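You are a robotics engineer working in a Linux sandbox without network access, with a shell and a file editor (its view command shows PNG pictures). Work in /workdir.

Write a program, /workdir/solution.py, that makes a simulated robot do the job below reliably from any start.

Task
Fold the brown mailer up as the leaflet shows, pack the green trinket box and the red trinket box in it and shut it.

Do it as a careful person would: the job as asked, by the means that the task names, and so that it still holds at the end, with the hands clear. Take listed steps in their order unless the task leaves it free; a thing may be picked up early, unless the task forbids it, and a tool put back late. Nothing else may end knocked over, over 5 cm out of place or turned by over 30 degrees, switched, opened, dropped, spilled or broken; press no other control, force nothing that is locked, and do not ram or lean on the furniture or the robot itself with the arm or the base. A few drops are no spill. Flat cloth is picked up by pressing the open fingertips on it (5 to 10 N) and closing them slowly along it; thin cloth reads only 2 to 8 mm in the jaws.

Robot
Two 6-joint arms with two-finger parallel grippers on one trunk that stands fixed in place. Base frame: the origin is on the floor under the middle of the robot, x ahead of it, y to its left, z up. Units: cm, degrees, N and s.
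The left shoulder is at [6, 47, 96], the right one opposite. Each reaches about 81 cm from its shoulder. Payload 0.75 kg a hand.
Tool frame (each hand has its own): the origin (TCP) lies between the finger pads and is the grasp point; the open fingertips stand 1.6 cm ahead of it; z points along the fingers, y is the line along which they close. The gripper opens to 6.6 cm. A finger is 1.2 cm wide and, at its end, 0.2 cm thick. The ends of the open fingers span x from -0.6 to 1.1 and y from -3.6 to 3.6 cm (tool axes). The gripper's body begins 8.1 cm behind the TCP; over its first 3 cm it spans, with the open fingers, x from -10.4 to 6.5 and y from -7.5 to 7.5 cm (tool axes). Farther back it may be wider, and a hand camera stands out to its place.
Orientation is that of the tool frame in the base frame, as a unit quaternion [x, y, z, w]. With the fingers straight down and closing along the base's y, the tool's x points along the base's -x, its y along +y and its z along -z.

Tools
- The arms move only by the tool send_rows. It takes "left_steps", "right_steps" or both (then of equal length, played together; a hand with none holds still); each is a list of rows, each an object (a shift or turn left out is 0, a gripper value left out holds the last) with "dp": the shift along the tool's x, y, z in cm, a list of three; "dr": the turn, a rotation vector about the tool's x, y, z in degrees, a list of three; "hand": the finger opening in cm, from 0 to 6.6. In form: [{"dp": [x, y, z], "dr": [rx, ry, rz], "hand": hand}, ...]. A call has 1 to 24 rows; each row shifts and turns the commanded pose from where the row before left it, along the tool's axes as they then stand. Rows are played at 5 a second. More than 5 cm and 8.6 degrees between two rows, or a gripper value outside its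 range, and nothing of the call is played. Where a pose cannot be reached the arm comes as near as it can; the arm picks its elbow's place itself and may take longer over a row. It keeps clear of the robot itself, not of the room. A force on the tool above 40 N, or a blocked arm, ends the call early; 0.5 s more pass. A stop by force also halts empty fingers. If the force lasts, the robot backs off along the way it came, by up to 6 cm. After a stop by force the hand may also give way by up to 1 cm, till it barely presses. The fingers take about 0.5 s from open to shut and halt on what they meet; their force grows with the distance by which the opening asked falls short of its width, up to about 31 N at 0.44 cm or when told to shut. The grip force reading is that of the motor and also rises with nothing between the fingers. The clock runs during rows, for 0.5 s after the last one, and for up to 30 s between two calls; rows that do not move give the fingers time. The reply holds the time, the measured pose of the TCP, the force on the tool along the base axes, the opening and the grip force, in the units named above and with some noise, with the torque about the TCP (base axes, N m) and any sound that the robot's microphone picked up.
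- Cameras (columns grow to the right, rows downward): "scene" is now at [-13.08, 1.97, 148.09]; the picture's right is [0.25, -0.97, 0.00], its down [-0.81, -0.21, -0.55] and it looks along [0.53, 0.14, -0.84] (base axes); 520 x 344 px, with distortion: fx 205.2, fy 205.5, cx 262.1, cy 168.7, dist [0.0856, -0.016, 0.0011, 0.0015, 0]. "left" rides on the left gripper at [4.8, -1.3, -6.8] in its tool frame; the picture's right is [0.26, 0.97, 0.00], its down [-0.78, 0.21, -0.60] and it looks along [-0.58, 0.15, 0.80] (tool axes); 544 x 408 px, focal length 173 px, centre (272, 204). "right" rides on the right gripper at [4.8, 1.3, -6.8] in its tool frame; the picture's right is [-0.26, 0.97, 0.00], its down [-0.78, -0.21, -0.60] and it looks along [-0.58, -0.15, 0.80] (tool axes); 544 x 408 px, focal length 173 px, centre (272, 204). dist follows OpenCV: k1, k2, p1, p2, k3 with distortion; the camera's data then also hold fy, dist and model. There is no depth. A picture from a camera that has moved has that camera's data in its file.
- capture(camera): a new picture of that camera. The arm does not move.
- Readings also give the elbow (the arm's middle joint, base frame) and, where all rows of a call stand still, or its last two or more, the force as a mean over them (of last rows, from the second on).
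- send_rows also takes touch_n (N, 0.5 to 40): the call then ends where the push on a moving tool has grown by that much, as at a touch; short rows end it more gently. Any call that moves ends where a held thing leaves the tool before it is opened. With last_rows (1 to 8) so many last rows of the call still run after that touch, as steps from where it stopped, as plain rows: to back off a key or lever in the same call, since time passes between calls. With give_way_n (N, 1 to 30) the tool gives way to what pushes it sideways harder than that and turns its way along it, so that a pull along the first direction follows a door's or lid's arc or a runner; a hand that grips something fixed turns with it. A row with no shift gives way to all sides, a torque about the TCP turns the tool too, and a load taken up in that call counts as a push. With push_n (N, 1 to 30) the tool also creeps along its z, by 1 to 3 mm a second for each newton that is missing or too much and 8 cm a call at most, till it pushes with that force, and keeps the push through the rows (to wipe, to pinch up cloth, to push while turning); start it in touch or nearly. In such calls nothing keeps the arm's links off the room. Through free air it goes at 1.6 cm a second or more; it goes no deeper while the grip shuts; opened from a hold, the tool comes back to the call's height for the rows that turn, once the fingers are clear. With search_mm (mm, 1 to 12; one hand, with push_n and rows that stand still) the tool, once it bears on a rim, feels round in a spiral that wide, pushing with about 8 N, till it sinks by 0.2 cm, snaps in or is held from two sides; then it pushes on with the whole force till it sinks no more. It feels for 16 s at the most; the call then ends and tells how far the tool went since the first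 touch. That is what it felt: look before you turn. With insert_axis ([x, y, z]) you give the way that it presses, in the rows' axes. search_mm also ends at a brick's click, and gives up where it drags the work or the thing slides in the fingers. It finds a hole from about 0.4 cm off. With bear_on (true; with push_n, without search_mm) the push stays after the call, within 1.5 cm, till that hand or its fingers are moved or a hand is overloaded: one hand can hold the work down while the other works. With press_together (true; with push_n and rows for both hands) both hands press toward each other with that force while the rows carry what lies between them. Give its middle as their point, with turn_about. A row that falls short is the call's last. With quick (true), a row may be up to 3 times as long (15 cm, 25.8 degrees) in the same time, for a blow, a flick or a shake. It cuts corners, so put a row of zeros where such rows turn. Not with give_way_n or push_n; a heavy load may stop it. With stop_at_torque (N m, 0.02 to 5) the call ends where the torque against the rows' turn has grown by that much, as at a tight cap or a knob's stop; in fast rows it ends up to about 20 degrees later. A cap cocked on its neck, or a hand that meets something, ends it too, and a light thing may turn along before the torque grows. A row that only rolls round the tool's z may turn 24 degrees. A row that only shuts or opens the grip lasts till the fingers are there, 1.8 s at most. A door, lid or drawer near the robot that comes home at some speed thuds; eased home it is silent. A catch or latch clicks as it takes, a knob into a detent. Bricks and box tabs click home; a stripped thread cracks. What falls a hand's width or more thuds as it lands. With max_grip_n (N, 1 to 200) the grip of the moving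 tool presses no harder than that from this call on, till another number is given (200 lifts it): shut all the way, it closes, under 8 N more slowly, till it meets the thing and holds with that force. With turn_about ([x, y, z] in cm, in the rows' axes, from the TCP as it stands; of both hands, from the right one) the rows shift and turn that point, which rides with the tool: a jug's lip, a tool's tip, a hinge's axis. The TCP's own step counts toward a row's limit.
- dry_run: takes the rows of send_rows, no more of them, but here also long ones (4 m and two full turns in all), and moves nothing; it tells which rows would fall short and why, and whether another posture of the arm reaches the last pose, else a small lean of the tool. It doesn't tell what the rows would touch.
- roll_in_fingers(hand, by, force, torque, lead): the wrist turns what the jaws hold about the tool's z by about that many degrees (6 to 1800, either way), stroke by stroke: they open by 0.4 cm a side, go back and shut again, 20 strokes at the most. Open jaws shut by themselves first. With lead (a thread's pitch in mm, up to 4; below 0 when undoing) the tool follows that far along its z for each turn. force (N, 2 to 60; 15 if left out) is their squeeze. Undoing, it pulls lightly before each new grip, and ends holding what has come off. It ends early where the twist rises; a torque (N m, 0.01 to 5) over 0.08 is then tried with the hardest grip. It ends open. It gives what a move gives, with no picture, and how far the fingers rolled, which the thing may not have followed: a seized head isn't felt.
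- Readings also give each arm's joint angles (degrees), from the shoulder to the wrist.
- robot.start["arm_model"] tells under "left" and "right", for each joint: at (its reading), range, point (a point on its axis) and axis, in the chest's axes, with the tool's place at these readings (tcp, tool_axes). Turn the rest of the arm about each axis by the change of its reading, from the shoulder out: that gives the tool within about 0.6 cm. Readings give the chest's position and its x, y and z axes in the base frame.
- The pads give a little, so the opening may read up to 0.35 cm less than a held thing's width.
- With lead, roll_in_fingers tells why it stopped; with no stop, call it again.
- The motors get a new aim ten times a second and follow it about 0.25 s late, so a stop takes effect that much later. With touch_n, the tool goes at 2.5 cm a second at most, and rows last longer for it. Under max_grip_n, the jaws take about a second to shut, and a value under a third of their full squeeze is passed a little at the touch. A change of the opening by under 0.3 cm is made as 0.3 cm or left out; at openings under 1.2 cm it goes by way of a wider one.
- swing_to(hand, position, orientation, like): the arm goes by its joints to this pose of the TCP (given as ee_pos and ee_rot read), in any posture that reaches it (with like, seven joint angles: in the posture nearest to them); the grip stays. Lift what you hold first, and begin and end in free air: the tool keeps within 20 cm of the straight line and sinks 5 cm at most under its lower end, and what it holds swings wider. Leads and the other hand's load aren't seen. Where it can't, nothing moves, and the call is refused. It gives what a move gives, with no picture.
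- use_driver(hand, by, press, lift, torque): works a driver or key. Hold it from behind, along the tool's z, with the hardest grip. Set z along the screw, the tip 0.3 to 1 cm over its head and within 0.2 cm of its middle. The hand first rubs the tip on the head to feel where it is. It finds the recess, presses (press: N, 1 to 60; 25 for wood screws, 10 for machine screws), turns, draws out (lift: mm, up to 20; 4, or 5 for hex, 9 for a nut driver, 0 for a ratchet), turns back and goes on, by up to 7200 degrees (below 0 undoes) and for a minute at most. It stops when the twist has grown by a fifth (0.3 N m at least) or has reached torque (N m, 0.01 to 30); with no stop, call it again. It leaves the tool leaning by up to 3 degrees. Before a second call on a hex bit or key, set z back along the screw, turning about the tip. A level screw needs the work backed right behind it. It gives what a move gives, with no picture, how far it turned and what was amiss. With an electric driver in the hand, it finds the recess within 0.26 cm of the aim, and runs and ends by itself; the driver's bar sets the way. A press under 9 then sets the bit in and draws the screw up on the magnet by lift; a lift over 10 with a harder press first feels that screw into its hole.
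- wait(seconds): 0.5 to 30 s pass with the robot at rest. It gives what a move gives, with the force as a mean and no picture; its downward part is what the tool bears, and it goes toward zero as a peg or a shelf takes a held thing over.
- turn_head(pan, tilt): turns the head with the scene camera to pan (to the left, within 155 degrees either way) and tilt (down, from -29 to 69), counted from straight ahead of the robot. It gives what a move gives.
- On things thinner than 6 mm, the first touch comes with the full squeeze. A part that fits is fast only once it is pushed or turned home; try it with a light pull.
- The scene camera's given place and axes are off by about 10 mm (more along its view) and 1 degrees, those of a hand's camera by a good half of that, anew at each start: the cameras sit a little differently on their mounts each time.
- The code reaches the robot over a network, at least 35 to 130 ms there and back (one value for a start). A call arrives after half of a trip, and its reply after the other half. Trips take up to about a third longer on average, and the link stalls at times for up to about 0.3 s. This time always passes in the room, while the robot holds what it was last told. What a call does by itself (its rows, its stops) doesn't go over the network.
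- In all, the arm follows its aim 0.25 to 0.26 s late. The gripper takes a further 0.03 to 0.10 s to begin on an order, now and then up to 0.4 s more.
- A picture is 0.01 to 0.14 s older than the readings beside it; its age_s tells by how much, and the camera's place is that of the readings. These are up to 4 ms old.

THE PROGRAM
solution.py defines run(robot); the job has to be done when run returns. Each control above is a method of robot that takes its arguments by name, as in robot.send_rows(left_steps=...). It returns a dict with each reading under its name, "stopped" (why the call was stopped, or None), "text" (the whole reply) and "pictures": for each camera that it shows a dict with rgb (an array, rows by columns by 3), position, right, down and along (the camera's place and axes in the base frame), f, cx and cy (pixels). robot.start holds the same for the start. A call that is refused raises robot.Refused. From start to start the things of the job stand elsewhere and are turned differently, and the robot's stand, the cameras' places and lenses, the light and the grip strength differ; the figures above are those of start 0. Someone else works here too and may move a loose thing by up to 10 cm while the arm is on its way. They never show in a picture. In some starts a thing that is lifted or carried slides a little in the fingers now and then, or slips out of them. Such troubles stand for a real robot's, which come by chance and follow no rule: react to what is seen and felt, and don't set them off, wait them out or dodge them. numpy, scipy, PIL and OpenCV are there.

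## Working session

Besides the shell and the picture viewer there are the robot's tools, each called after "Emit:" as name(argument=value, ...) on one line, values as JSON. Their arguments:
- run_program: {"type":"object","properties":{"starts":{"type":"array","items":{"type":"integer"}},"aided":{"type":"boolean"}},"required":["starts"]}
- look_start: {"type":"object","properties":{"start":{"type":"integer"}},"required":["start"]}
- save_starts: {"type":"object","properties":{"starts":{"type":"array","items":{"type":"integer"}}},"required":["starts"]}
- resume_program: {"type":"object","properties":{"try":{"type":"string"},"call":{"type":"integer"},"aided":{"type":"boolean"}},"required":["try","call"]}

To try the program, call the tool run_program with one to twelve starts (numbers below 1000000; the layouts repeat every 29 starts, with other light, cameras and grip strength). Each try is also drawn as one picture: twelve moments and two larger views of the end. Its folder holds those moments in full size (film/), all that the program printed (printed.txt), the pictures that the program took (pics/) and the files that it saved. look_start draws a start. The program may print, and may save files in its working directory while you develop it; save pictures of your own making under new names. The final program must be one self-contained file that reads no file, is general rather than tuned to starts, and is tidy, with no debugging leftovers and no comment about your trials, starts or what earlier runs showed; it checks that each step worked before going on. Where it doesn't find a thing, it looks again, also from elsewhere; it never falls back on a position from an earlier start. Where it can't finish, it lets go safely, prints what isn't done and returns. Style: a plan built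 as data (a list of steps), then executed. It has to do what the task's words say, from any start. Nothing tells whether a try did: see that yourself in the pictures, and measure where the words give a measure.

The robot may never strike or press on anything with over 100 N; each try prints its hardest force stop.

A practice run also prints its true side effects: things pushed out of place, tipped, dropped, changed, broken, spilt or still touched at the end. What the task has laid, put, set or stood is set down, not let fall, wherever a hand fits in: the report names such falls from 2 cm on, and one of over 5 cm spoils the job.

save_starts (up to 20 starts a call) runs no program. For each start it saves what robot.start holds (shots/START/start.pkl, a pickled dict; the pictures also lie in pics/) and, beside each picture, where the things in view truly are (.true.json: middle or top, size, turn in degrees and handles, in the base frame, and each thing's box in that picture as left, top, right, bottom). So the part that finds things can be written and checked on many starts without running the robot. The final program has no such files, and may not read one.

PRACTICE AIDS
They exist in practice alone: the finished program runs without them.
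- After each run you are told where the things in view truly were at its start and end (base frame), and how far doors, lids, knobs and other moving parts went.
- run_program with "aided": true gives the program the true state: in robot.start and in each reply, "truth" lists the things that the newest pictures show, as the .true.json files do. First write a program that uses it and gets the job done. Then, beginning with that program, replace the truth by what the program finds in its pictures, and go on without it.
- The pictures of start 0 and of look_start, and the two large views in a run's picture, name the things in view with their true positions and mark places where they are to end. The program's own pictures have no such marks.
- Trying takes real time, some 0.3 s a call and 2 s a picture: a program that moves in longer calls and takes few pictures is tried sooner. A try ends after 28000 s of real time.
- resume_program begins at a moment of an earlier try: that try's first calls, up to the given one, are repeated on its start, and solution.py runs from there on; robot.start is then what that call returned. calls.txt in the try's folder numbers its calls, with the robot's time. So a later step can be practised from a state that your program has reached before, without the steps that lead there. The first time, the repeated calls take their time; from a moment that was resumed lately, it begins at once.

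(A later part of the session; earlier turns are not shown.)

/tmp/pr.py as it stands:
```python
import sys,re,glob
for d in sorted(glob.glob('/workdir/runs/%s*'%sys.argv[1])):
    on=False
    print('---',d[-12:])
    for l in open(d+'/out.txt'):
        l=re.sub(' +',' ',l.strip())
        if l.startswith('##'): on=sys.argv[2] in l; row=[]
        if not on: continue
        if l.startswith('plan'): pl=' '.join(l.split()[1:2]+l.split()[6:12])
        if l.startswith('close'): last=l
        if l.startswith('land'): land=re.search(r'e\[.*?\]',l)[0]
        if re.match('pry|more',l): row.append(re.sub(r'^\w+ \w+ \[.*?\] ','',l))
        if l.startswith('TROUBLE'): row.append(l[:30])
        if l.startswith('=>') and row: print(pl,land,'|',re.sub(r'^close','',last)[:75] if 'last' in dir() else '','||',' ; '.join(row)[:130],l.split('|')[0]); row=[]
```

```bash
cd /workdir/v2; cat fold.py
```

```text
def curled(m, side, outer, rolled):
    """The mailer with a side flap's outer wall at one angle, and its two upper creases bent by rolled in all."""
    top = min(max(m[side + 't'], 0.5 * rolled if rolled < 28 else 0.8 * rolled - 8), 95)
    return m.copy(**{side + 'o': outer, side + 't': top, side + 'i': rolled - top}, **{side + ear: max(m[side + ear], outer) for ear in ('fe', 'be')})
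def inward(m, name): return m.R[:, 1] if name == 'F' else -hand_of(name) * m.R[:, 0]
def on_flap(name, r, along):
    """The point of the blank that lies r beyond a flap's crease."""
    return (along, -5.65 - r) if name == 'F' else (hand_of(name) * (r + (8.0 if name[-1] == 'e' else 14.3)), along)
def lying(m, name):
    """Whether a flap's edge is too near the table for a fingertip to get under it."""
    return m.at(name, *on_flap(name, FLAP, LIFT_SPOTS[name[-1]][0]))[2] < TABLE_Z + 1.1
def rolled_in(m, side): return m[side + 'o'] > 75 and m[side + 't'] + m[side + 'i'] > 160

FLAP = 5.31
LIFT_SPOTS = {'F': (-2.2, 2.2, -4.5, 4.5), 'e': (7.9,), 'i': (0.0, -0.8, 0.8)}
PRY_FORCE = {'F': 14, 'e': 7, 'i': 9}
SIDE_CURL = (2, 3), (5, 8), (9, 13), (14, 21), (20, 30), (27, 36), (35, 41), (46, 46), (58, 51), (70, 56), (82, 62)
def hook_point(R, d, opening):
    """The lowest point on the inner edge of the fingertip that pushes along d, from between the fingertips."""
    return np.r_[(R @ [0, -np.sign(R[:, 1] @ d) * opening / 2, 0.1])[:2], lowest(R, opening)]
def lift_options(rig, m, name, top, flat):
    """The inner face of a finger takes a flap by its edge and carries it round: off the table if it lies flat, else to the angle top."""
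    side, d, squeeze = name[0], inward(m, name), PRY_FORCE[name[-1]]
    if name[-1] == 'i':
        hinges = side + 'o', side + 't', name
        shapes = [curled(m, side, outer, max(rolled, m[name] + m[side + 't'])) for outer, rolled in SIDE_CURL if m[side + 'o'] < outer <= (35 if flat else top)]
    else:
        hinges = name,; angles = (5, 11, 18, 27, 36, 44) if flat else [t for t in (20, 30, 42, 55, 70, 85, 100, 115, 130, 143, 155) if t < top - 4] + [top]
        shapes = [m.copy(**{name: t}) for t in angles if t > m[name] + 2]
    def make(R, y):
        finger = -np.sign(R[:, 1] @ d); edge = m.at(name, *on_flap(name, FLAP, y), -THICK / 2); lap = 0 if flat else min(1.3, edge[2] - TABLE_Z - 0.15)
        grab = lambda shape: shape.at(name, *on_flap(name, FLAP, y), -THICK / 2) + lap * R[:, 2] / -R[2, 2] + 0.095 * lap * d
        wide = 6.0 if flat else 3.6; start = grab(m) - 0.5 * d - hook_point(R, d, wide) + (TABLE_Z - edge[2]) * flat * UP; touch = (*hinges, 'table')
        marks = [Mark(start - 0.3 * d - 2.5 * R[:, 2], R, wide, m), Mark(start, R, wide, m, touch)]; hook = hook_point(R, d, 3.6)
        for shape in shapes:
            slope = sum(shape[n] for n in hinges); radius = FLAP - lap - (1.7 - lap) * ramp(slope, 75, 115)
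            along = shape.at(name, *on_flap(name, 0, y)) - shape.at(name, *on_flap(name, 1, y))
            p = bearing(shape, name, *on_flap(name, radius, y), R, 3.6, finger) if slope > 68 and not flat else grab(shape) - hook
            force = bending_force(m, shape, hinges, shape.at(name, *on_flap(name, FLAP if slope < 68 else radius, y)))
            force += along * max(0, squeeze - force @ d) * (ramp(slope, 75, 30) if flat else ramp(slope, 70, 10))
            marks.append(Mark(p, R, 3.6, shape, touch, wrench(force, hook)))
        return marks
    leans = (0, 5, -5, 10, -10) if flat else (0, 10, -10, 20, -20, 28, -28)
    for (k, y), a, lean, more, flip in itertools.product(enumerate(LIFT_SPOTS[name[-1]]), rig.arms, leans, (0, 4) if name == 'F' else (0,), (1, -1)):
        R = rot(lean * d) @ rot(-((5.5 if flat else 12) + more) * np.cross(UP, d)) @ frame(-UP, y=d * flip)
        yield option(0.2 * k + (lean / (8 if flat else 20)) ** 2 + more / 3, a, make, R, y)
def plan_lift(rig, w, name, top):
    m, away = w.m, -hand_of(name)
    if name == 'F': holders = holds(m, [(0.2 * abs(x), x, 1.5) for x in (-6.5, -4, -2, 0, 2, 4, 6.5)])
    elif name[-1] == 'e': holders = holds(m, [(0.05 * x + 0.1 * (8 - y), away * x, y) for x in (1, 4, 6.5) for y in (8, 4)])
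    elif rolled_in(m, 'lr'[away > 0]): holders = holds(m, [(0.1 * abs(y), away * 7.9, y) for y in (0, -2)] + [(0.3, away * x, -0.5) for x in (0, 3)])
    else: holders = holds(m, [(0.1 * (x + 3), away * x, y) for x in (-1, 1, 3) for y in (-1.5, 0.5)], [(0.6 + 0.1 * x, away * x) for x in (2.2, 4)])
    return choose_pair(rig, w, lift_options(rig, m, name, top, lying(m, name)), holders)
def tip_height(a):
    p, R = a.pose(); return p[2] + lowest(R, round(a.opening, 1))
def find_edge(rig, a, b, mark, d, squeeze):
    """Set a fingertip on the table outside the card's edge and close it against that, keeping it down on the table. Returns how far the hand is off its plan."""
    rig.move(a, [(mark.p + 0.6 * UP, mark.R)], speed=1.0); rig.settle(a); rig.move(a, [(mark.p - 0.25 * UP, mark.R, None, -UP)], speed=0.3); trace(rig, a, 'land')
    p, R = a.pose(); table, down = tip_height(a), 3.5; rig.press(a, -down * UP)
    for force, opening in ((2, 5.2), (3, 4.4), (3, 3.6), (4, 2.8), ((squeeze + 4) / 2, 0), (squeeze, 0)):
        above = tip_height(a) - table; down += min(3, 25 * max(0, above - 0.03)); p[2] = table - lowest(R, round(max(opening, a.opening - 0.8), 1))
        rig.play({a: rig.rows(a, [(p, R, opening, force * d - down * UP)]), b: [braced(b, force * d)]}, max_grip_n=max(1.5, force / 2)); trace(rig, a, 'close %.2f %.1f' % (tip_height(a) - table, down))
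        if a.opening < 1.2: raise Trouble('the finger missed the edge')
    return min(0.2, table - TABLE_Z) * UP + ((p - mark.p) @ d + 0.7) * d
def pry(rig, a, b, marks, d, squeeze):
    """The gripper's own force limit keeps the finger against the card's edge while the arm lifts it."""
    shift = find_edge(rig, a, b, marks[1], d, squeeze)
    rig.move(a, [(k.p + shift, k.R, None, k.load) for k in marks[2:]], speed=0.5); trace(rig, a, 'pry', True)
    k = marks[-1]; lag = k.p[2] + shift[2] - a.pose()[0][2]
    if lag > 0.4: rig.move(a, [(k.p + shift + lag * UP, k.R, None, k.load)], speed=0.5); trace(rig, a, 'more', True)
    p, R = a.pose(); a.goal = a.q.copy()
    rig.play({a: rig.rows(a, [(p, R, min(6.6, a.opening + 0.6)), (p - 1.2 * d, R), (p - 1.2 * d + 3 * UP, R)], 1.5), b: [braced(b, 0 * d)]}, max_grip_n=200)
def lift(rig, w, stroke, name, top):
    a, b, d, flat = stroke.arm, stroke.hold.arm, inward(w.m, name), lying(w.m, name); hold_down(rig, w, stroke.hold, 24)
    marks = beside(rig, w, stroke, lambda m: lift_options(rig, m, name, top, flat)); start = marks[1]
    if flat: pry(rig, a, b, marks, d, PRY_FORCE[name[-1]])
    else:
        rig.move(a, [start], speed=1.0); rig.settle(a); first = Mark(start.p + 0.55 * d, start.R, start.opening, w.m, (), marks[2].load * [1, 1, 0, 0, 0, 0])
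        follow(rig, a, [first] + marks[2:], 5, holder=b)
        ease_back(rig, a, [k for k in marks[2:] if k.m[name[0] + 'o' if name[-1] == 'i' else name] > springs_to(top) - 14], b); withdraw(rig, a, -d, -d + 5 * UP)
    let_go(rig, stroke.hold)

def round_options(rig, m, name, spot, shapes, turns, leans, steepest=0.45):
    """The shut fingers take a small flap round by its outer face. turns: (cost, function from first tool axes and shape to tool axes)."""
    rest = m[name]; normals = np.array([shape.axes(name)[:, 2] for shape in shapes]); ends = [0, len(shapes) // 2, -1]
    def make(first, turn):
        marks = []
        for shape, normal in zip(shapes, normals):
            R = turn(first, shape); touch = (name, PANELS[name][0]) if shape[name] > 150 else (name,)
            marks.append(Mark(bearing(shape, name, *spot, R), R, 0, shape, touch, normal * moment(name, shape[name], rest) / 3.55))
        start, R = marks[0].p - 0.75 * normals[0], marks[0].R
        return [Mark(start - 3.8 * R[:, 2], R, 0, m), Mark(start, R, 0, m)] + marks
    for lean, R in attitudes(leans, 30, 20):
        R = m.R @ R
        for cost, turn in turns if -R[:, 2] @ normals[0] < steepest else ():
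            axes = [turn(R, shapes[i]) for i in ends]; against = max(-A[:, 2] @ normals[i] for A, i in zip(axes, ends))
            for a in rig.arms if against < steepest else ():
                effort = reach_cost(a, shapes[0].at(name, *spot), axes[0])
                if effort < 3: effort = max(effort, reach_cost(a, shapes[-1].at(name, *spot), axes[-1]))
                if effort < 3: yield option(cost + (lean / 68) ** 2 + 3 * max(0, against) ** 2, a, make, R, turn, counted=effort)
def angles_to(rest, top, step): return np.linspace(rest, top, max(1, math.ceil((top - rest) / step)) + 1)
def ear_options(rig, m, ear):
    front, sx = ear[1] == 'f', hand_of(ear); wall = lambda t: {'F': max(86, m['F'])} if front else {'B': m['B'] + (min(m['B'], 18) - m['B']) * ramp(t, 100, 175)}
    shapes = [m.copy(**{ear: t}, **wall(t)) for t in angles_to(m[ear], 174, 18)]
    turns = [(swing / 150, lambda R, shape, swing=swing: Rz(-sx * swing * ramp(shape[ear], 45, 174)) @ R) for swing in ((0,) if front else (0, 25, 50))]
    return round_options(rig, m, ear, (sx * 11.7, -8.1) if front else (sx * 11.9, 9.2), shapes, turns, (0, 14, 28, 42, 54) if front else (20, 28, 36, 44, 52, 60), 0.45 if front else 0.64)
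def plan_ear(rig, w, ear):
    away = -hand_of(ear)
    if ear[1] == 'f': holders = holds(w.m, wall=[(0.1 * x, away * x) for x in (2.2, 4.2, 6)])
    else: holders = holds(w.m, [(0.08 * abs(x - 1), away * x, y) for x in (-1, 2, 5) for y in (-2, 1)])
    return choose_pair(rig, w, ear_options(rig, w.m, ear), holders)
def push_round(rig, w, stroke, name, options, force):
    a, b = stroke.arm, stroke.hold.arm; hold_down(rig, w, stroke.hold, force); marks = beside(rig, w, stroke, options)
    rig.move(a, [marks[1]], speed=1.5); follow(rig, a, marks[2:], 5, holder=b)
    ease_back(rig, a, [k for k in marks[2:] if k.m[name] > 68], b); withdraw(rig, a, -5 * a.pose()[1][:, 2]); let_go(rig, stroke.hold)
def fold_ear(rig, w, stroke, ear): push_round(rig, w, stroke, ear, lambda m: ear_options(rig, m, ear), 22)

def back_options(a, m, ear, helped=False):
    """The jaws take a back ear as a handle, swing the back wall up by it and press the ear down on the floor. helped: the other hand holds the floor."""
    spot = hand_of(ear) * 11.2, 7.5; rest = m['B']; touch = (ear, ear[0] + 'fe', 'floor', ear[0] + 'o', 'table')
    def make(first, last, flip):
        marks = []
        for t in angles_to(rest, 92, 13):
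            shape = m.copy(B=t, **{ear: 82}); p = shape.at(ear, *spot); _, y, z = (p - shape.at('B', 0, 5.65)) @ m.R; need = moment('B', t, rest)
            R = m.R @ rot([last + (first - last) * (92 - t) / 92, 0, 0]) @ frame(-UP, y=[flip, 0, 0])
            push = np.clip((need + 18 * y) / z, 0, 8); force = np.array([0, -push, -(18 if push else need / -y)])
            if helped: force = np.array([0, -z, y]) * need / (y * y + z * z)
            marks.append(Mark(p, R, 0.3, shape.copy(B=min(t, 88)), touch, m.R @ force if t < 91 else -(15 if helped else 24) * UP, not helped))
        k, turn = marks[-1], rot(-9 * m.R[:, 0]); p, R = m.at(ear, *spot), marks[0].R
        if not helped: marks.append(Mark(k.p + (turn - np.eye(3)) @ m.R @ [0, -3.2, 1.5] - 0.2 * m.R[:, 1], turn @ k.R, 0.3, k.m.copy(B=85), touch))
        return [Mark(p - 3.5 * R[:, 2], R, 3.5, m, alone=not helped), Mark(p, R, 3.5, m, touch, alone=not helped)] + marks
    for first, last, flip in itertools.product((-30, -20, -10, 0), (12, 16, 20, 24, 28, 35), (1, -1)):
        yield option(((last - 20) / 20) ** 2 + ((first + 30) / 30) ** 2, a, make, first, last, flip)
def first_back_options(rig, m): return [o for a in rig.arms for o in back_options(a, m, 'lbe', True)]
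def plan_back(rig, w):
    return choose_pair(rig, w, first_back_options(rig, w.m), holds(w.m, [(0.1 * x, x, y) for x in (0, 3, 6.5) for y in (-2, 0)]))
def take_back(rig, a, marks, holder=None):
    take(rig, a, marks[1]); trace(rig, a, 'grip', True)
    if a.opening < 0.08: raise Trouble('the jaws missed the ear')
    follow(rig, a, gripping(marks[2:]), 6, holder=holder); bear_down(rig, a, 24)
def raise_back(rig, w, stroke):
    a, b = stroke.arm, stroke.hold.arm; hold_down(rig, w, stroke.hold, 24); marks = beside(rig, w, stroke, lambda m: first_back_options(rig, m))
    take_back(rig, a, marks, b); ease_back(rig, a, gripping([k for k in marks[2:] if k.m['B'] > 42]), b); release(rig, a, 3.0, 4); let_go(rig, stroke.hold)

ROLL = (92, 80, 1), (92, 90, 1), (92, 102, 1), (92, 116, 0.75), (91, 134, 0.55), (90, 150, 0.4), (90, 180, 0.19)
FORWARD_LEANS = (0, 0), (7, 7), (-6, 3), (12, 12), (0, 18), (9, 18), (18, 18), (12, 24), (24, 24)
def roll_options(rig, m, side):
    """One fingertip rolls the inner wall over the ears while the other finger backs the outer wall. A flap that is curled already is first raised by that other finger."""
    sx, outer, inner = hand_of(side), side + 'o', side + 'i'; d = inward(m, inner); hinges = outer, side + 't', inner; outer0, rolled0 = m[outer], m[side + 't'] + m[inner]; touch = (*hinges, side + 'fe', side + 'be')
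    raising = [curled(m, side, max(angle, outer0), rolled0) for angle in (0, 65, 80, 92) if rolled0 > 66]
    stages = [] if raising else [(outer0, rolled0, 1), (0.6 * outer0 + 28, 0.6 * rolled0 + 22, 1), (72, 55, 1), (84, 68, 1)]
    stages += [stage for stage in ROLL if stage[1] > min(rolled0 - 8, 140)]; shapes = [curled(m, side, max(angle, outer0), max(rolled, rolled0)) for angle, rolled, _ in stages]
    def make(out, first, last, y, flip):
        marks = []; axes = lambda lean: m.R @ rot([0, sx * lean, 0]) @ rot([first + (last - first) * min(1, len(marks) / 5), 0, 0]) @ frame(-UP, y=[flip, 0, 0]); finger = np.sign(axes(0)[:, 1] @ d)
        for shape in raising:
            R = axes(33); force = shape.axes(outer)[:, 2] * moment(outer, shape[outer], outer0) / 4.5
            marks.append(Mark(bearing(shape, outer, sx * 12.8, y, R, 6.3, -finger), R, 6.3, shape, touch, wrench(force, -R[:, 1] * finger * 3.15)))
        for shape, (_, rolled, share) in zip(shapes, stages):
            lean = out * share; R = axes(lean); p = bearing(shape, inner, sx * 17.9, y, R, 0.0, finger); span = min(6.5, (p - shape.at(outer, sx * 12.5, 0, -THICK / 2)) @ d / cosd(lean))
            backed = rolled > 75 and p[2] - span * sind(lean) < TABLE_Z + 4.95; span = span if backed else 6.3; tip = R[:, 1] * finger * span / 2
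            force = (bending_force(m, shape, hinges, p) + 3 * d * backed) * ramp(rolled, 180, 135)
            marks.append(Mark(p - tip, R, max(span, 1.2), shape, touch, wrench(force, tip)))
        k = marks[0]; start = k.p - (0.5 * m.axes(outer)[:, 2] if raising else m.axes(inner)[:, 2] * [1, 1, 0] + 0.3 * d)
        return [Mark(start - (5 if raising else 3.5) * k.R[:, 2], k.R, k.opening, m), Mark(start, k.R, k.opening, m, touch[:3] * bool(raising))] + marks
    for a, out, (first, last), y, flip in itertools.product(rig.arms, (19, 24), FORWARD_LEANS, (0.0, -1.5), (1, -1)):
        yield option((last / 28) ** 2 + (last - first) / 60 + 0.1 * abs(y) + (24 - out) / 15, a, make, out, first, last, y, flip)
def plan_roll(rig, w, side):
    m, far = w.m, 'lr'[side == 'l']
    if rolled_in(m, far): return choose_pair(rig, w, roll_options(rig, m, side), holds(m, [(0.1 * abs(y), hand_of(far) * 7.9, y) for y in (0, -2)]))
    return choose_pair(rig, w, roll_options(rig, m.copy(B=88, **{far + 'be': 90}), side), lambda a, stroke: back_options(a, m, far + 'be'), least=-0.7)
def squeeze_home(rig, a, mark, axis):
    """The jaws squeeze the double wall and rock. Leaning out lets the tabs creep over the floor; leaning in draws them down into their slots, till they click."""
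    p, heard = np.r_[mark.p[:2], a.pose()[0][2]], rig.clicks; rig.move(a, [(p, mark.R, 0)], max_grip_n=200); rig.grip(a, 0); trace(rig, a, 'squeeze', True)
    for swing in (8, 8, 12, 8):
        if a.opening > 2.6: raise Trouble('the inner wall is caught')
        for lean, down, squeeze in ((swing, 2, 200 if a.opening > 1.1 else 2.5), (swing, 2, 200), (-3, 11, 200)):
            rig.move(a, [(p, rot(lean * axis) @ mark.R, None, -down * UP)], turn=2.5, max_grip_n=squeeze); trace(rig, a, 'rock %d' % lean, True)
        if rig.clicks > heard: break
def roll_side(rig, w, stroke, side):
    a, hold = stroke.arm, stroke.hold; b, by_ear = hold.arm, len(hold.marks) > 3; w.pressed[side] = w.clicks[side] = 0
    if by_ear:
        begin(rig, w, hold); take_back(rig, b, hold.marks[:-1]); (p, R), (pressed, eased) = b.pose(), hold.marks[-2:]
        rig.move(b, [(p + eased.p - pressed.p + 0.2 * w.m.R[:, 1], eased.R @ pressed.R.T @ R, None, -7 * UP)], speed=0.3); w.m['B'] = 87; trace(rig, b, 'hold', True)
    else: hold_down(rig, w, hold, 18)
    marks = beside(rig, w, stroke, lambda m: roll_options(rig, m.copy(B=max(m['B'], 87)), side)); rig.move(a, [marks[1]], speed=1.5)
    extra = follow(rig, a, marks[2:6], 3, holder=b, max_grip_n=200); follow(rig, a, marks[6:-1], 5, extra, holder=b)
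    squeeze_home(rig, a, marks[-1], hand_of(side) * w.m.R[:, 1]); release(rig, a, 3.2, 6.5); trace(rig, a, 'open', True)
    if by_ear: release(rig, b, 2.5, 6)
    else: let_go(rig, hold)
SEAT_SPOTS = 0, -2.5, 2
def plan_seat(rig, w, side):
    spots = [(0, hand_of(side) * 7.8, SEAT_SPOTS[w.pressed[side] % 3]), (1, hand_of(side) * 7.8, -1)]
    return choose(w, [o for a in rig.arms for o in finger_holds(a, w.m, cloud_of(w.m), spots)])
def seat(rig, w, stroke, side):
    """The shut fingers press the top of a rolled wall down till its tabs click."""
    hold_down(rig, w, stroke, min(32, 22 + 7 * w.pressed[side])); trace(rig, stroke.arm, 'seat', True); let_go(rig, stroke); w.pressed[side] += 1
def seated(w, side): return w.pressed[side] >= (1 if w.clicks[side] else len(SEAT_SPOTS) + 1)
```

```bash
cd /workdir/v2; cat hold.py arm.py
```

```text
CREASE = {'F': 16.1, 'B': 16.1, 'L': 14.4, 'T': 13.4, 'e': 4.8, 'o': 11.3, 't': 10.7, 'i': 10.7, 'w': 10.1}
def hand_of(name): return -1 if name[0] == 'l' else 1
def springs_to(angle): return max(0.0, 0.58 * (angle - 13))
def moment(name, angle, rest):
    """What it takes (N cm) to bend a crease to that angle from where it rests."""
    peak = 15 + max(rest, 0) / 0.58
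    return CREASE[name[-1]] * (1.4 + 0.002 * angle) * min(1.0, max(0.0, angle - rest) / (peak - rest))
def bending_force(m, shape, names, point, helped=0.0, softness=1.0):
    """The force at a point that holds these creases of the mailer in that shape."""
    _, _, axes, pivots = shape.frames(); levers = np.array([np.cross(axes[IDX[n]], point - pivots[IDX[n]]) for n in names])
    need = np.array([moment(n, shape[n], m[n]) for n in names]) - helped
    return np.linalg.solve(levers.T @ levers + softness * np.eye(3), levers.T @ need)
def lowest(R, opening):
    """The height of the fingers' lowest point, from between the fingertips."""
    return (finger_points(opening) @ R[2]).min()
def bearing(shape, panel, x, y, R, opening=0.0, finger=0):
    """Where the hand is when a finger bears on the panel's outer face at (x, y)."""
    A, t = (v[IDX[panel]] for v in shape.frames()[:2]); p = A @ [x, y, 0] + t - R[:, 1] * finger * opening / 2
    P = finger_points(round(opening, 1)); P = (p + P[P[:, 1] * finger >= 0] @ R.T - t) @ A
    u = np.clip((P[:, :2] + [21, 13]) * 20, 0, 839).astype(int); on = LABELS[u[:, 1], u[:, 0]] == IDX[panel]
    return p - A[:, 2] * (P[on, 2].max(initial=0) + THICK / 2)
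def option(cost, a, make, *values, counted=0.0): return cost + counted, a, functools.partial(make, *values), counted

def finger_holds(a, m, cloud, spots):
    """The shut fingers bear on the floor, or on the top of a finished side wall. spots: (cost, x, y)."""
    def make(p, R, touch):
        p = p - lowest(R, 0) * UP
        return [Mark(p + 2.5 * UP - 0.5 * R[:, 2], R, 0, m, alone=True), Mark(p, R, 0, cloud, touch)]
    for cost, x, y in spots:
        on_wall = abs(x) > 7.5; p = m.at('floor', x, y, 5.55 if on_wall else THICK / 2)
        touch = [n for n in NAMES if n[0] == 'lr'[x > 0] and n[1] != 'w'] if on_wall else ('floor', 'B', 'table')
        for lean, R in attitudes((0, 14, 28), 180) if on_wall else attitudes((0, 14, 28, 42), 45):
            R = m.R @ R; effort = reach_cost(a, p, R)
            if effort < 3: yield option(cost + (lean / (30 if on_wall else 45)) ** 2, a, make, p, R, touch, counted=effort)
def wall_holds(a, m, cloud, spots):
    """The jaws take the front wall from above and press it down. spots: (cost, x)."""
    upright = m.copy(F=max(m['F'], 87))
    def make(x, R):
        p = m.at('F', x, -9.0)
        return [Mark(p - 4 * R[:, 2], R, 2.6, m, alone=True), Mark(p, R, 2.6, m, ('F',), alone=True), Mark(upright.at('F', x, -9.0), R, 0.3, cloud, ('F',))]
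    for (cost, x), side, out, flip in itertools.product(spots, (0, 15, -15, 30, -30, 42, -42), (0, 10), (1, -1)):
        yield option(cost + (side / 40) ** 2 + out / 30, a, make, x, m.R @ rot([out, 0, 0]) @ rot([0, side, 0]) @ frame(-UP, y=[0, flip, 0]))
def holds(m, floor=(), wall=()):
    def options(a, stroke):
        cloud = joined([k.m for k in stroke.marks]); return [*finger_holds(a, m, cloud, floor), *wall_holds(a, m, cloud, wall)]
    return options

def stand_by(rig, w, a, margin=1.5):
    p = np.array([30, 3 - 39 * SIGN[a.h], 105.0]); travel(rig, w, a, a.solve(p, stance(a.h, p, 5, 0, 0)), margin=margin)
def stance(h, p, lean, swing, spin):
    """Tool axes at p: leaning away from the shoulder, swung to the left of that, and spun about the fingers."""
    d = np.asarray(p) - SH[h]
    return Rz(math.degrees(math.atan2(d[1], d[0]))) @ rot([swing, -lean, 0]) @ np.diag([-1.0, 1, -1]) @ Rz(spin)
def approach(rig, w, stroke):
    """Bring the hand to the start of its stroke."""
    a = stroke.arm; travel(rig, w, a, stroke.postures[0].q, stroke.marks[0].opening); rig.settle(a, 0.15)
def begin(rig, w, stroke):
    """Take the other arm away if it is in the way, go to the start and see that the mailer hasn't moved meanwhile."""
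    b = rig.other(stroke.arm)
    if Posture(b, b.q, b.opening).apart(sweep(stroke.postures)) < 2.5: stand_by(rig, w, b)
    approach(rig, w, stroke); check_still(rig, w)
def bear_down(rig, a, force):
    load = force
    for _ in range(3):
        rig.press(a, -load * UP)
        if abs(a.force[2] - force) < 3: break
        load = min(force + 10, load + 0.8 * (force - a.force[2]))
def take(rig, a, mark):
    """Go in with open jaws and shut them."""
    rig.move(a, [mark], speed=1.2); rig.settle(a); rig.grip(a, 0, max_grip_n=200); a.gripping = True
def hold_down(rig, w, hold, force):
    a, last = hold.arm, hold.marks[-1]; begin(rig, w, hold)
    if len(hold.marks) == 2: rig.move(a, [(last.p + 0.7 * UP, last.R)], speed=0.8)
    else: take(rig, a, hold.marks[1])
    rig.move(a, [(last.p, last.R, None, -6 * UP)], speed=0.4); bear_down(rig, a, force); trace(rig, a, 'hold')
def withdraw(rig, a, *shifts):
    """Stop pushing, then shift the hand."""
    p, R = a.pose(); a.goal = a.q.copy(); rig.move(a, [(p + shift, R) for shift in (0, *shifts)], speed=1.5)
def release(rig, a, opening, distance):
    """Open the jaws where they are and draw them back."""
    a.goal, a.gripping = a.q.copy(), False; rig.move(a, [(*a.pose(), opening)]); rig.grip(a, opening); withdraw(rig, a, -distance * a.pose()[1][:, 2])
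def let_go(rig, hold):
    if len(hold.marks) == 2: withdraw(rig, hold.arm, 3 * UP)
    else: release(rig, hold.arm, 2.6, np.linalg.norm(hold.marks[0].p - hold.marks[1].p) + 0.5)
def beside(rig, w, stroke, options):
    """With the mailer held: see where it lies now, fit the stroke to that and go to its start."""
    glance(rig, w); stroke = choose_beside(rig, w, stroke.arm, options(w.m)); describe(w, stroke); approach(rig, w, stroke)
    return stroke.marks

def between(a, marks):
    """Steps through the marks, with the jaws moving a little at a time."""
    steps = []
    for k in marks:
        p, R, opening, load = steps[-1] if steps else (*a.pose(a.goal), a.opening, wrench(a.load)); turn = rv(k.R @ R.T)
        n = 0 if k.opening is None else math.ceil(abs(k.opening - opening) / 0.6 - 0.3)
        steps += [(p + (k.p - p) * t, rot(turn * t) @ R, opening + (k.opening - opening) * t, load + (wrench(k.load) - load) * t) for t in np.arange(1, n) / max(n, 1)]
        steps.append((k.p, k.R, k.opening, wrench(k.load)))
    return steps
def braced(b, load):
    """A row in which the holding arm leans against the other one's push."""
    return b.goal, None, np.r_[-0.6 * load[:2], b.load[2]]
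def stretched(rows, n): return [rows[((i + 1) * len(rows) - 1) // n] for i in range(n)]
def pushing(mark, load): return Mark(mark.p, mark.R, mark.opening, mark.m, load=load)
def gripping(marks): return [Mark(k.p, k.R, None, k.m, load=k.load) for k in marks]
def follow(rig, a, marks, most, extra=(0, 0, 0), holder=None, holder_marks=None, **options):
    """Go through the marks; where the hand lags, it pushes harder, by up to most newtons. Returns that extra force."""
    a.planted = False
    for i, k in enumerate(marks):
        plans = {a: rig.rows(a, between(a, [pushing(k, wrench(k.load) + wrench(extra))]), 0.8)}
        if holder_marks: plans[holder] = stretched(rig.rows(holder, [holder_marks[i]], 0.3), len(plans[a]))
        elif holder: plans[holder] = [braced(holder, load) for _, _, load in plans[a]]
        rig.play(plans, **options); trace(rig, a, 'f x[%s]' % fmt(np.array(extra) @ WORLD[0].m.R, 0), k is marks[-1]); lag = k.p - a.pose()[0]
        if np.linalg.norm(lag) > 3.5 or (k.opening and a.opening > k.opening + 0.3 and a.squeeze > 14): raise Trouble('the %s hand is held up' % a.h)
        J = jacobian(a.h, a.q)[:3] * 180 / math.pi; soft = J @ (J.T / np.degrees(STIFF)[:, None]) / 100
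        extra = extra + 0.6 * np.linalg.solve(soft + 0.05 * np.eye(3), lag); extra *= min(1, most / (np.linalg.norm(extra) + 1e-9))
    return extra
def ease_back(rig, a, marks, holder):
    """Go back through the marks with a fading push, so that the flap doesn't snap."""
    rows = rig.rows(a, between(a, [pushing(k, k.load * ramp(-i, 1 - len(marks), 1)) for i, k in enumerate(marks[::-1])]), 1.5)
    rig.play({a: rows, holder: [braced(holder, load) for _, _, load in rows]})

TIP = np.array([0.38, 0, 1.51])
STIFF = np.radians([75, 275, 235, 52, 190, 25])
class Trouble(Exception):
    """A step can't go on as planned."""
class NoRoom(Trouble):
    """The hands can't do a step where the mailer lies."""
class NoWay(Trouble):
    """An arm finds no free way."""
class Slipped(Trouble):
    """What the jaws held has left them."""
class Lost(Exception):
    """The mailer can't be made out in the pictures."""
class Moved(Trouble):
    """A thing isn't where it was seen."""
def jacobian(h, q, point=None):
    p, R, ax, pt = chain(h, q); p = p + R @ TIP if point is None else point
    return np.vstack([np.cross(ax, p - pt).T * math.pi / 180, ax.T])

def wrench(force=None, at=(0, 0, 0), moment=0.0):
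    """Force and moment about the point between the fingertips, for a force that acts that far from it."""
    force = np.zeros(3) if force is None else np.asarray(force, float)
    return force if len(force) == 6 else np.r_[force, np.cross(at, force) + moment]

class Arm:
    """One arm. Its poses are true poses of the point between the fingertips."""
    def __init__(s, h):
        s.h = h; s.zero = np.zeros(6); s.base = np.zeros(3); s.tip = TIP.copy(); s.cam_p = CAM_P[h]; s.cam_R = CAM_R[h]
        s.band = np.array([0.28, 0.7, 0.26, 0.2, 0.18, 0.28]); s.planted = s.gripping = False; s.held = None; s.sag = np.zeros(6); s.side = np.zeros(6); s.load = np.zeros(3)
    def read(s, rep):
        s.raw = np.array(rep[s.h + '_ee_pos'], float), Rot.from_quat(rep[s.h + '_ee_rot']).as_matrix()
        j = joints(rep, s.h); p, R = chain(s.h, j)[:2]; J = jacobian(s.h, j, p)[:3]
        s.q = j + J.T @ np.linalg.solve(J @ J.T + 0.05 * np.eye(3), s.raw[0] - p); s.raw = s.raw[0], chain(s.h, s.q)[1]
        s.opening = rep[s.h + '_opening']; s.force = np.array(rep[s.h + '_ft_force'], float); s.squeeze = rep[s.h + '_grip_force']
    def pose(s, q=None):
        p, R = chain(s.h, (s.q if q is None else q) + s.zero)[:2]; return p + R @ s.tip + s.base, R
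    def solve(s, p, R):
        q = ik(s.h, np.asarray(p) - R @ s.tip - s.base, R); return None if q is None else q - s.zero
    def camera(s, q=None):
        p, R = s.pose(q); return p + R @ (s.cam_p - TIP), R @ s.cam_R
    def give(s, q, load):
        return jacobian(s.h, q).T @ (load * np.repeat([180 / math.pi, 1], 3)) / 100 / STIFF
    def aims(s, path, loads):
        """Joint commands that make up for sag and friction and press with the given loads."""
        out, side, last = [], s.side.copy(), s.q
        for q, load in zip(path, loads):
            side = np.clip(side + (q - last) / 0.08, -1, 1) * (not s.planted); last, s.load = q, wrench(load)
            out.append(q + s.give(q, s.load) + s.sag + s.band * side)
        s.side, s.goal = side, last
        return out

class Rig:
    """The robot, seen as two calibrated arms."""
    def __init__(s, robot):
        s.robot = robot; s.clicks = 0; s.head = None; s.left, s.right = s.arms = Arm('left'), Arm('right'); s.take(robot.start)
        for a in s.arms: s.sync(a)
    def other(s, a): return s.arms[a is s.left]
    def take(s, rep):
        s.clicks += sum(line.count('click') for line in rep.get('text', '').splitlines() if 'heard' in line)
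        if 'left_ee_pos' in rep:
            for a in s.arms: a.read(rep)
        record(s, rep)
        return rep
    def sync(s, a):
        a.cmd, a.goal, a.side, a.load = a.raw, a.q.copy(), np.zeros(6), np.zeros(3)
    def swing(s, a, q):
        p, R = chain(a.h, q)[:2]
        s.take(s.robot.swing_to(hand=a.h, position=p.tolist(), orientation=Rot.from_matrix(R).as_quat().tolist(), like=[q[0], q[1], 0, *q[2:]]))
        s.sync(a); a.cmd, a.goal = (p, R), np.array(q, float)
    def script(s, aims):
        """The rows of one call toward the first of these aims, each with the number of its aim. aims: [{arm: (position, axes, opening)}]."""
        script = []
        for i, aim in enumerate(aims):
            gaps = {a: (p - a.cmd[0], rv(R @ a.cmd[1].T)) for a, (p, R, _) in aim.items()}
            parts = math.ceil(max(max(np.linalg.norm(d) / 4.9, np.linalg.norm(w) / 8.4, 0.1) for d, w in gaps.values()))
            if len(script) + parts > 24: break
            for _ in range(parts):
                script.append((i, {}))
                for a, (d, w) in gaps.items():
                    pos, R = a.cmd; a.cmd = pos + d / parts, rot(w / parts) @ R
                    script[-1][1][a] = row = {'dp': (R.T @ d / parts).tolist(), 'dr': (R.T @ w / parts).tolist()}
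                    if aim[a][2] is not None: row['hand'] = float(np.clip(aim[a][2], 0, 6.6))
            for a in aim: a.cmd = aim[a][:2]
        return script
    def play(s, plans, **options):
        """plans: {arm: [(joints, opening or None, load)]}, one entry for each row. A flap that leaves a hand which only pushes it doesn't end them."""
        aims = [{} for _ in range(max(map(len, plans.values())))]; patience = 4
        for a, plan in plans.items():
            joints, openings, loads = zip(*plan, *[(plan[-1][0], None, plan[-1][2])] * (len(aims) - len(plan)))
            for aim, q, opening in zip(aims, a.aims(joints, loads), openings): aim[a] = *chain(a.h, q)[:2], opening
        while aims:
            resting = {a: (*a.cmd, None) for a in s.arms}; script = s.script(aims)
            rep = s.take(s.robot.send_rows(**{a.h + '_steps': [rows[a] for _, rows in script] for a in aims[0]}, **options))
            stop = rep['stopped'] or ''; short = [a for a in aims[0] if any(k.startswith(a.h + ' hand out of reach') for k in rep)]; slipped = 'held thing left' in stop
            if stop or short: log('STOP', stop[:80], [v for k, v in rep.items() if 'out of reach' in k])
            if slipped and patience and not any(a.gripping and a.h + ' hand' in stop for a in s.arms):
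                row = re.search(r'row (\d+)', stop); patience -= 1
                aims = [{**resting, **aim} for aim in aims[script[min(int(row[1]) if row else 24, len(script)) - 1][0]:]]
                for a in s.arms: a.cmd = a.raw
            elif stop or short:
                for a in s.arms if stop else short: s.sync(a)
                raise (Slipped if slipped else Trouble)(stop or 'a pose is out of reach')
            else: aims = aims[script[-1][0] + 1:]
    def rows(s, a, marks, speed=3.5, turn=6.0, straight=True):
        """Rows through the marks (position, axes[, opening[, load]]), straight or by the joints."""
        out, q0, load0 = [], a.goal, wrench(a.load)
        for mark in marks:
            p, R, opening, load = (*mark, None, None)[:4]; load = wrench(load)
            q1 = a.solve(p, R); p0, R0 = a.pose(q0); w = rv(R @ R0.T)
            if q1 is None: raise Trouble('a pose is out of reach')
            if straight:
                n = max(1, math.ceil(max(np.linalg.norm(p - p0) / speed, np.linalg.norm(w) / turn, np.linalg.norm((load - load0)[:3]) / 4) - 1e-6))
                path = [a.solve(p0 + (p - p0) * t, rot(w * t) @ R0) for t in np.arange(1, n + 1) / n]
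                if any(q is None for q in path): raise Trouble('a path is out of reach')
            else:
                path = s.blend(a, q0, q1, speed, turn); n = len(path)
            out += [(q, opening if i == 0 else None, load0 + (load - load0) * (i + 1) / n) for i, q in enumerate(path)]
            q0, load0 = q1, load
        return out
    def blend(s, a, q0, q1, speed=3.5, turn=6.0):
        poses = [a.pose(q0 + (q1 - q0) * t) for t in np.linspace(0, 1, 9)]
        n = max(1, math.ceil(8 * max(max(np.linalg.norm(u[0] - v[0]) / speed, np.linalg.norm(rv(u[1].T @ v[1])) / turn) for u, v in zip(poses, poses[1:]))))
        return [q0 + (q1 - q0) * (i + 1) / n for i in range(n)]
    def move(s, a, marks, speed=3.5, turn=6.0, straight=True, **options):
        a.planted = False
        s.play({a: s.rows(a, marks, speed, turn, straight)}, **options)
    def settle(s, a, tol=0.1, tries=4):
        """In free air: bring the tool to its goal, and learn how the arm sags here."""
        for _ in range(tries):
            miss = a.goal - a.q; off = jacobian(a.h, a.q) @ miss
            if np.linalg.norm(off[:3]) < tol and np.linalg.norm(off[3:]) < 1.0: return
            a.sag = a.sag + 0.7 * miss; s.play({a: [(a.goal, None, np.zeros(3))]})
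    def press(s, a, load, opening=None, **options):
        """Bear with this load on what the fingers touch now."""
        a.goal, a.planted = a.q.copy(), True
        s.play({a: s.rows(a, [(*a.pose(), opening, load)])}, **options)
    def grip(s, a, opening, **options):
        s.play({a: [(a.goal, opening, a.load), (a.goal, None, a.load)]}, **options)
    def picture(s, name): return s.take(s.robot.capture(camera=name))['pictures'][name]
```

```bash
cd /workdir; python3 /tmp/pr.py 056 'front wall off' | cut -c1-250
```

```text
--- s/056_start1
left z[0.0 0.2 -1.0] x[-1.0 0.0 0.0] e[1 1 4] |  0.05 6.6 l133 [-4.4 -8.6 0.7] e[0 -1 1] F[0 -10 4] o4.6 g4 || TROUBLE a pose is out of reach => 
left z[0.0 0.2 -1.0] x[-1.0 0.0 0.0] e[0 1 4] |  -0.01 6.0 l174 [-2.3 -8.5 0.6] e[-1 0 1] F[-1 -16 6] o4.7 g7 || TROUBLE stopped in row 4 (righ => 
left z[0.0 0.2 -1.0] x[-1.0 0.0 0.0] e[0 1 3] |  -0.04 9.1 l211 [-2.3 -8.5 0.5] e[-1 -1 0] F[-1 -14 2] o4.5 g6 |41.3 14.7 - || e[-9 15 4] F[-1 -1 -2] o2.2 g0 |41.7 14.8 -97 => 
left z[0.0 0.2 -1.0] x[-1.0 0.0 0.0] e[0 1 3] |  -0.00 4.6 l249 [-2.8 -8.1 0.6] e[-6 3 1] F[-2 -13 1] o4.6 g5 |42.1 14.9 -9 || e[-10 12 2] F[-1 0 -2] o1.7 g0 |42.2 14.9 -100 => 
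left z[0.0 0.2 -1.0] x[1.0 0.0 0.0] e[1 1 3] |  0.02 7.3 l283 [-2.2 -8.6 0.6] e[-1 -2 1] F[-2 -15 3] o4.5 g6 |42.4 15.2 -1 || e[-7 11 3] F[0 -1 -3] o1.6 g1 |42.8 15.2 -103 => 
left z[0.0 0.2 -1.0] x[-1.0 0.0 0.0] e[-1 0 3] |  -0.03 6.0 l312 [-2.3 -8.7 0.5] e[0 -2 0] F[1 -14 6] o4.1 g7 |42.9 15.3 -10 || e[-7 10 4] F[-1 -1 -3] o1.4 g0 |43.2 15.3 -106 => 
left z[0.0 0.2 -1.0] x[-1.0 0.0 0.0] e[0 0 3] |  0.04 9.4 l344 [-2.4 -8.7 0.5] e[-2 -2 1] F[0 -12 3] o3.8 g6 |43.5 15.5 -10 || e[-6 9 4] F[-1 0 -3] o1.3 g0 |43.7 15.4 -108 => 
left z[0.0 0.2 -1.0] x[-1.0 0.0 0.0] e[1 0 3] |  0.02 6.7 l377 [-2.3 -8.7 0.5] e[-2 -2 0] F[-2 -13 3] o4.0 g5 |43.9 15.6 -1 || e[-8 7 2] F[0 -1 -3] o1.3 g0 |44.1 15.6 -110 => 
--- /056_start10
right z[0.0 0.2 -1.0] x[1.0 0.0 0.0] e[-1 2 3] |  -0.03 3.5 r135 [2.2 -8.4 0.5] e[1 -1 0] F[1 -16 4] o5.1 g8 || e[27 26 1] F[6 -6 0] o3.8 g0 F=11 => F=11 
right z[0.0 0.2 -1.0] x[-1.0 0.0 0.0] e[-1 1 3] |  0.05 5.3 r173 [2.5 -8.4 0.6] e[4 0 1] F[2 -14 4] o4.8 g7 || e[7 6 0] F[3 -9 -1] o3.6 g1 F=62 => F=29 
--- /056_start12
right z[0.0 0.2 -1.0] x[-1.0 0.0 0.0] e[-1 0 3] |  -0.02 4.3 r133 [2.5 -8.5 0.5] e[4 0 0] F[3 -16 1] o5.1 g6 || e[30 24 3] F[7 -6 2] o3.3 g0 => 
right z[0.0 0.2 -1.0] x[-1.0 0.0 0.0] e[-1 1 3] |  0.09 3.5 r171 [2.5 -8.5 0.6] e[4 -1 1] F[5 -19 1] o4.9 g6 || e[28 24 3] F[6 -7 2] o2.7 g0 |41.9 9.9 -68 => 
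right z[0.0 0.2 -1.0] x[-1.0 0.0 0.0] e[-2 1 3] |  -0.04 6.5 r210 [2.2 -8.6 0.5] e[2 -2 0] F[2 -16 5] o4.6 g6 || e[27 25 1] F[6 -7 1] o3.3 g0 F=10 => F=10 
right z[0.0 0.2 -1.0] x[1.0 0.0 0.0] e[-1 0 3] |  -0.01 5.3 r250 [2.3 -8.4 0.5] e[3 0 0] F[4 -19 5] o4.6 g6 || e[10 7 -3] F[3 -9 1] o3.4 g2 F=62 => F=29 
--- /056_start15
right z[0.0 0.2 -1.0] x[1.0 0.0 0.0] e[0 -2 2] |  0.04 5.4 r136 [2.4 -8.9 0.5] e[3 -2 1] F[-2 -13 4] o4.0 g7 || e[2 -7 -6] F[6 -16 2] o4.0 g5 F=35 ; e[26 23 -1] F[-1 1 -2] o2.0 g0 F=11 => F=11 
right z[0.0 0.2 -1.0] x[1.0 0.0 0.0] e[0 -1 2] |  0.03 3.5 r171 [2.3 -8.5 0.5] e[2 0 1] F[3 -18 2] o4.4 g7 || e[5 5 -4] F[3 -8 2] o2.9 g2 F=60 => F=28 
--- /056_start19
right z[0.0 0.2 -1.0] x[1.0 0.0 0.0] e[-1 1 3] |  -0.04 4.6 r136 [2.2 -8.7 0.5] e[2 -3 0] F[-1 -14 2] o4.3 g7 || e[27 25 2] F[7 -6 1] o2.3 g0 => 
right z[0.0 0.2 -1.0] x[1.0 0.0 0.0] e[-3 1 3] |  0.02 4.4 r170 [2.2 -8.4 0.5] e[2 0 1] F[1 -17 -1] o5.0 g6 || e[26 26 2] F[5 -6 1] o3.7 g0 F=9 => F=9 
right z[0.0 0.2 -1.0] x[1.0 0.0 0.0] e[0 1 2] |  -0.02 5.1 r202 [2.5 -8.4 0.5] e[3 0 0] F[1 -15 4] o4.8 g6 || e[3 4 0] F[0 -8 2] o3.9 g3 F=56 => F=26 
--- s/056_start2
right z[0.0 0.2 -1.0] x[1.0 0.0 0.0] e[0 -1 2] |  0.03 3.8 r127 [2.4 -8.9 0.4] e[1 -3 1] F[6 -17 0] o4.0 g7 || e[23 32 -2] F[1 0 -1] o2.6 g0 F=8 => F=8 
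right z[0.0 0.2 -1.0] x[1.0 0.0 0.0] e[1 0 2] |  0.07 5.0 r162 [2.4 -8.6 0.5] e[1 -1 1] F[1 -15 3] o4.3 g6 || e[10 15 -1] F[1 -6 -1] o2.4 g2 F=75 => F=36 
--- /056_start21
right z[0.0 0.2 -1.0] x[1.0 0.0 0.0] e[-1 1 3] |  -0.00 5.6 r95 [-2.3 -8.7 0.5] e[1 -3 0] F[1 -15 2] o4.5 g6 || e[-1 -8 -8] F[2 -16 2] o4.5 g5 F=34 ; e[7 7 4] F[-1 2 -1] o3.1 g0 F=13 => F=13 
--- /056_start27
right z[0.0 0.2 -1.0] x[1.0 0.0 0.0] e[1 0 2] |  0.06 5.6 r133 [2.5 -8.6 0.5] e[3 -1 1] F[5 -18 2] o4.5 g6 || e[26 27 2] F[4 -5 0] o1.1 g0 => 
right z[0.0 0.2 -1.0] x[1.0 0.0 0.0] e[-1 1 2] |  0.04 5.2 r166 [2.3 -8.5 0.5] e[2 0 1] F[5 -18 3] o4.8 g6 || e[26 26 1] F[6 -7 2] o3.2 g0 => 
right z[0.0 0.2 -1.0] x[-1.0 0.0 0.0] e[1 2 2] |  0.05 3.9 r202 [2.5 -8.4 0.5] e[2 -1 1] F[5 -18 1] o4.9 g6 || e[2 -3 -3] F[7 -15 4] o4.8 g5 F=41 => F=17 
--- s/056_start5
right z[0.0 0.2 -1.0] x[-1.0 0.0 0.0] e[-2 0 4] |  -0.08 3.5 r185 [2.3 -8.8 0.5] e[3 -3 -1] F[-1 -14 0] o4.4 g6 || e[26 19 2] F[5 -8 0] o1.9 g0 => 
right z[0.0 0.2 -1.0] x[-1.0 0.0 0.0] e[2 -1 2] |  -0.01 4.3 r227 [2.6 -8.9 0.4] e[2 -3 0] F[4 -20 2] o4.0 g6 || e[4 -4 0] F[5 -14 6] o3.8 g6 F=44 => F=18 
--- s/056_start7
right z[0.0 0.2 -1.0] x[-1.0 0.0 0.0] e[0 -1 2] |  0.03 5.7 r128 [2.1 -8.8 0.4] e[0 -2 1] F[1 -16 2] o4.0 g6 || e[22 21 1] F[5 -6 2] o2.2 g0 F=6 |38.9 9.2 -69 => F=6 
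right z[0.0 0.2 -1.0] x[-1.0 0.0 0.0] e[0 -1 2] |  0.01 5.7 r168 [2.3 -8.6 0.4] e[1 -1 1] F[-3 -13 2] o4.3 g6 || e[3 0 -2] F[1 -11 1] o3.4 g2 F=52 => F=24 
```

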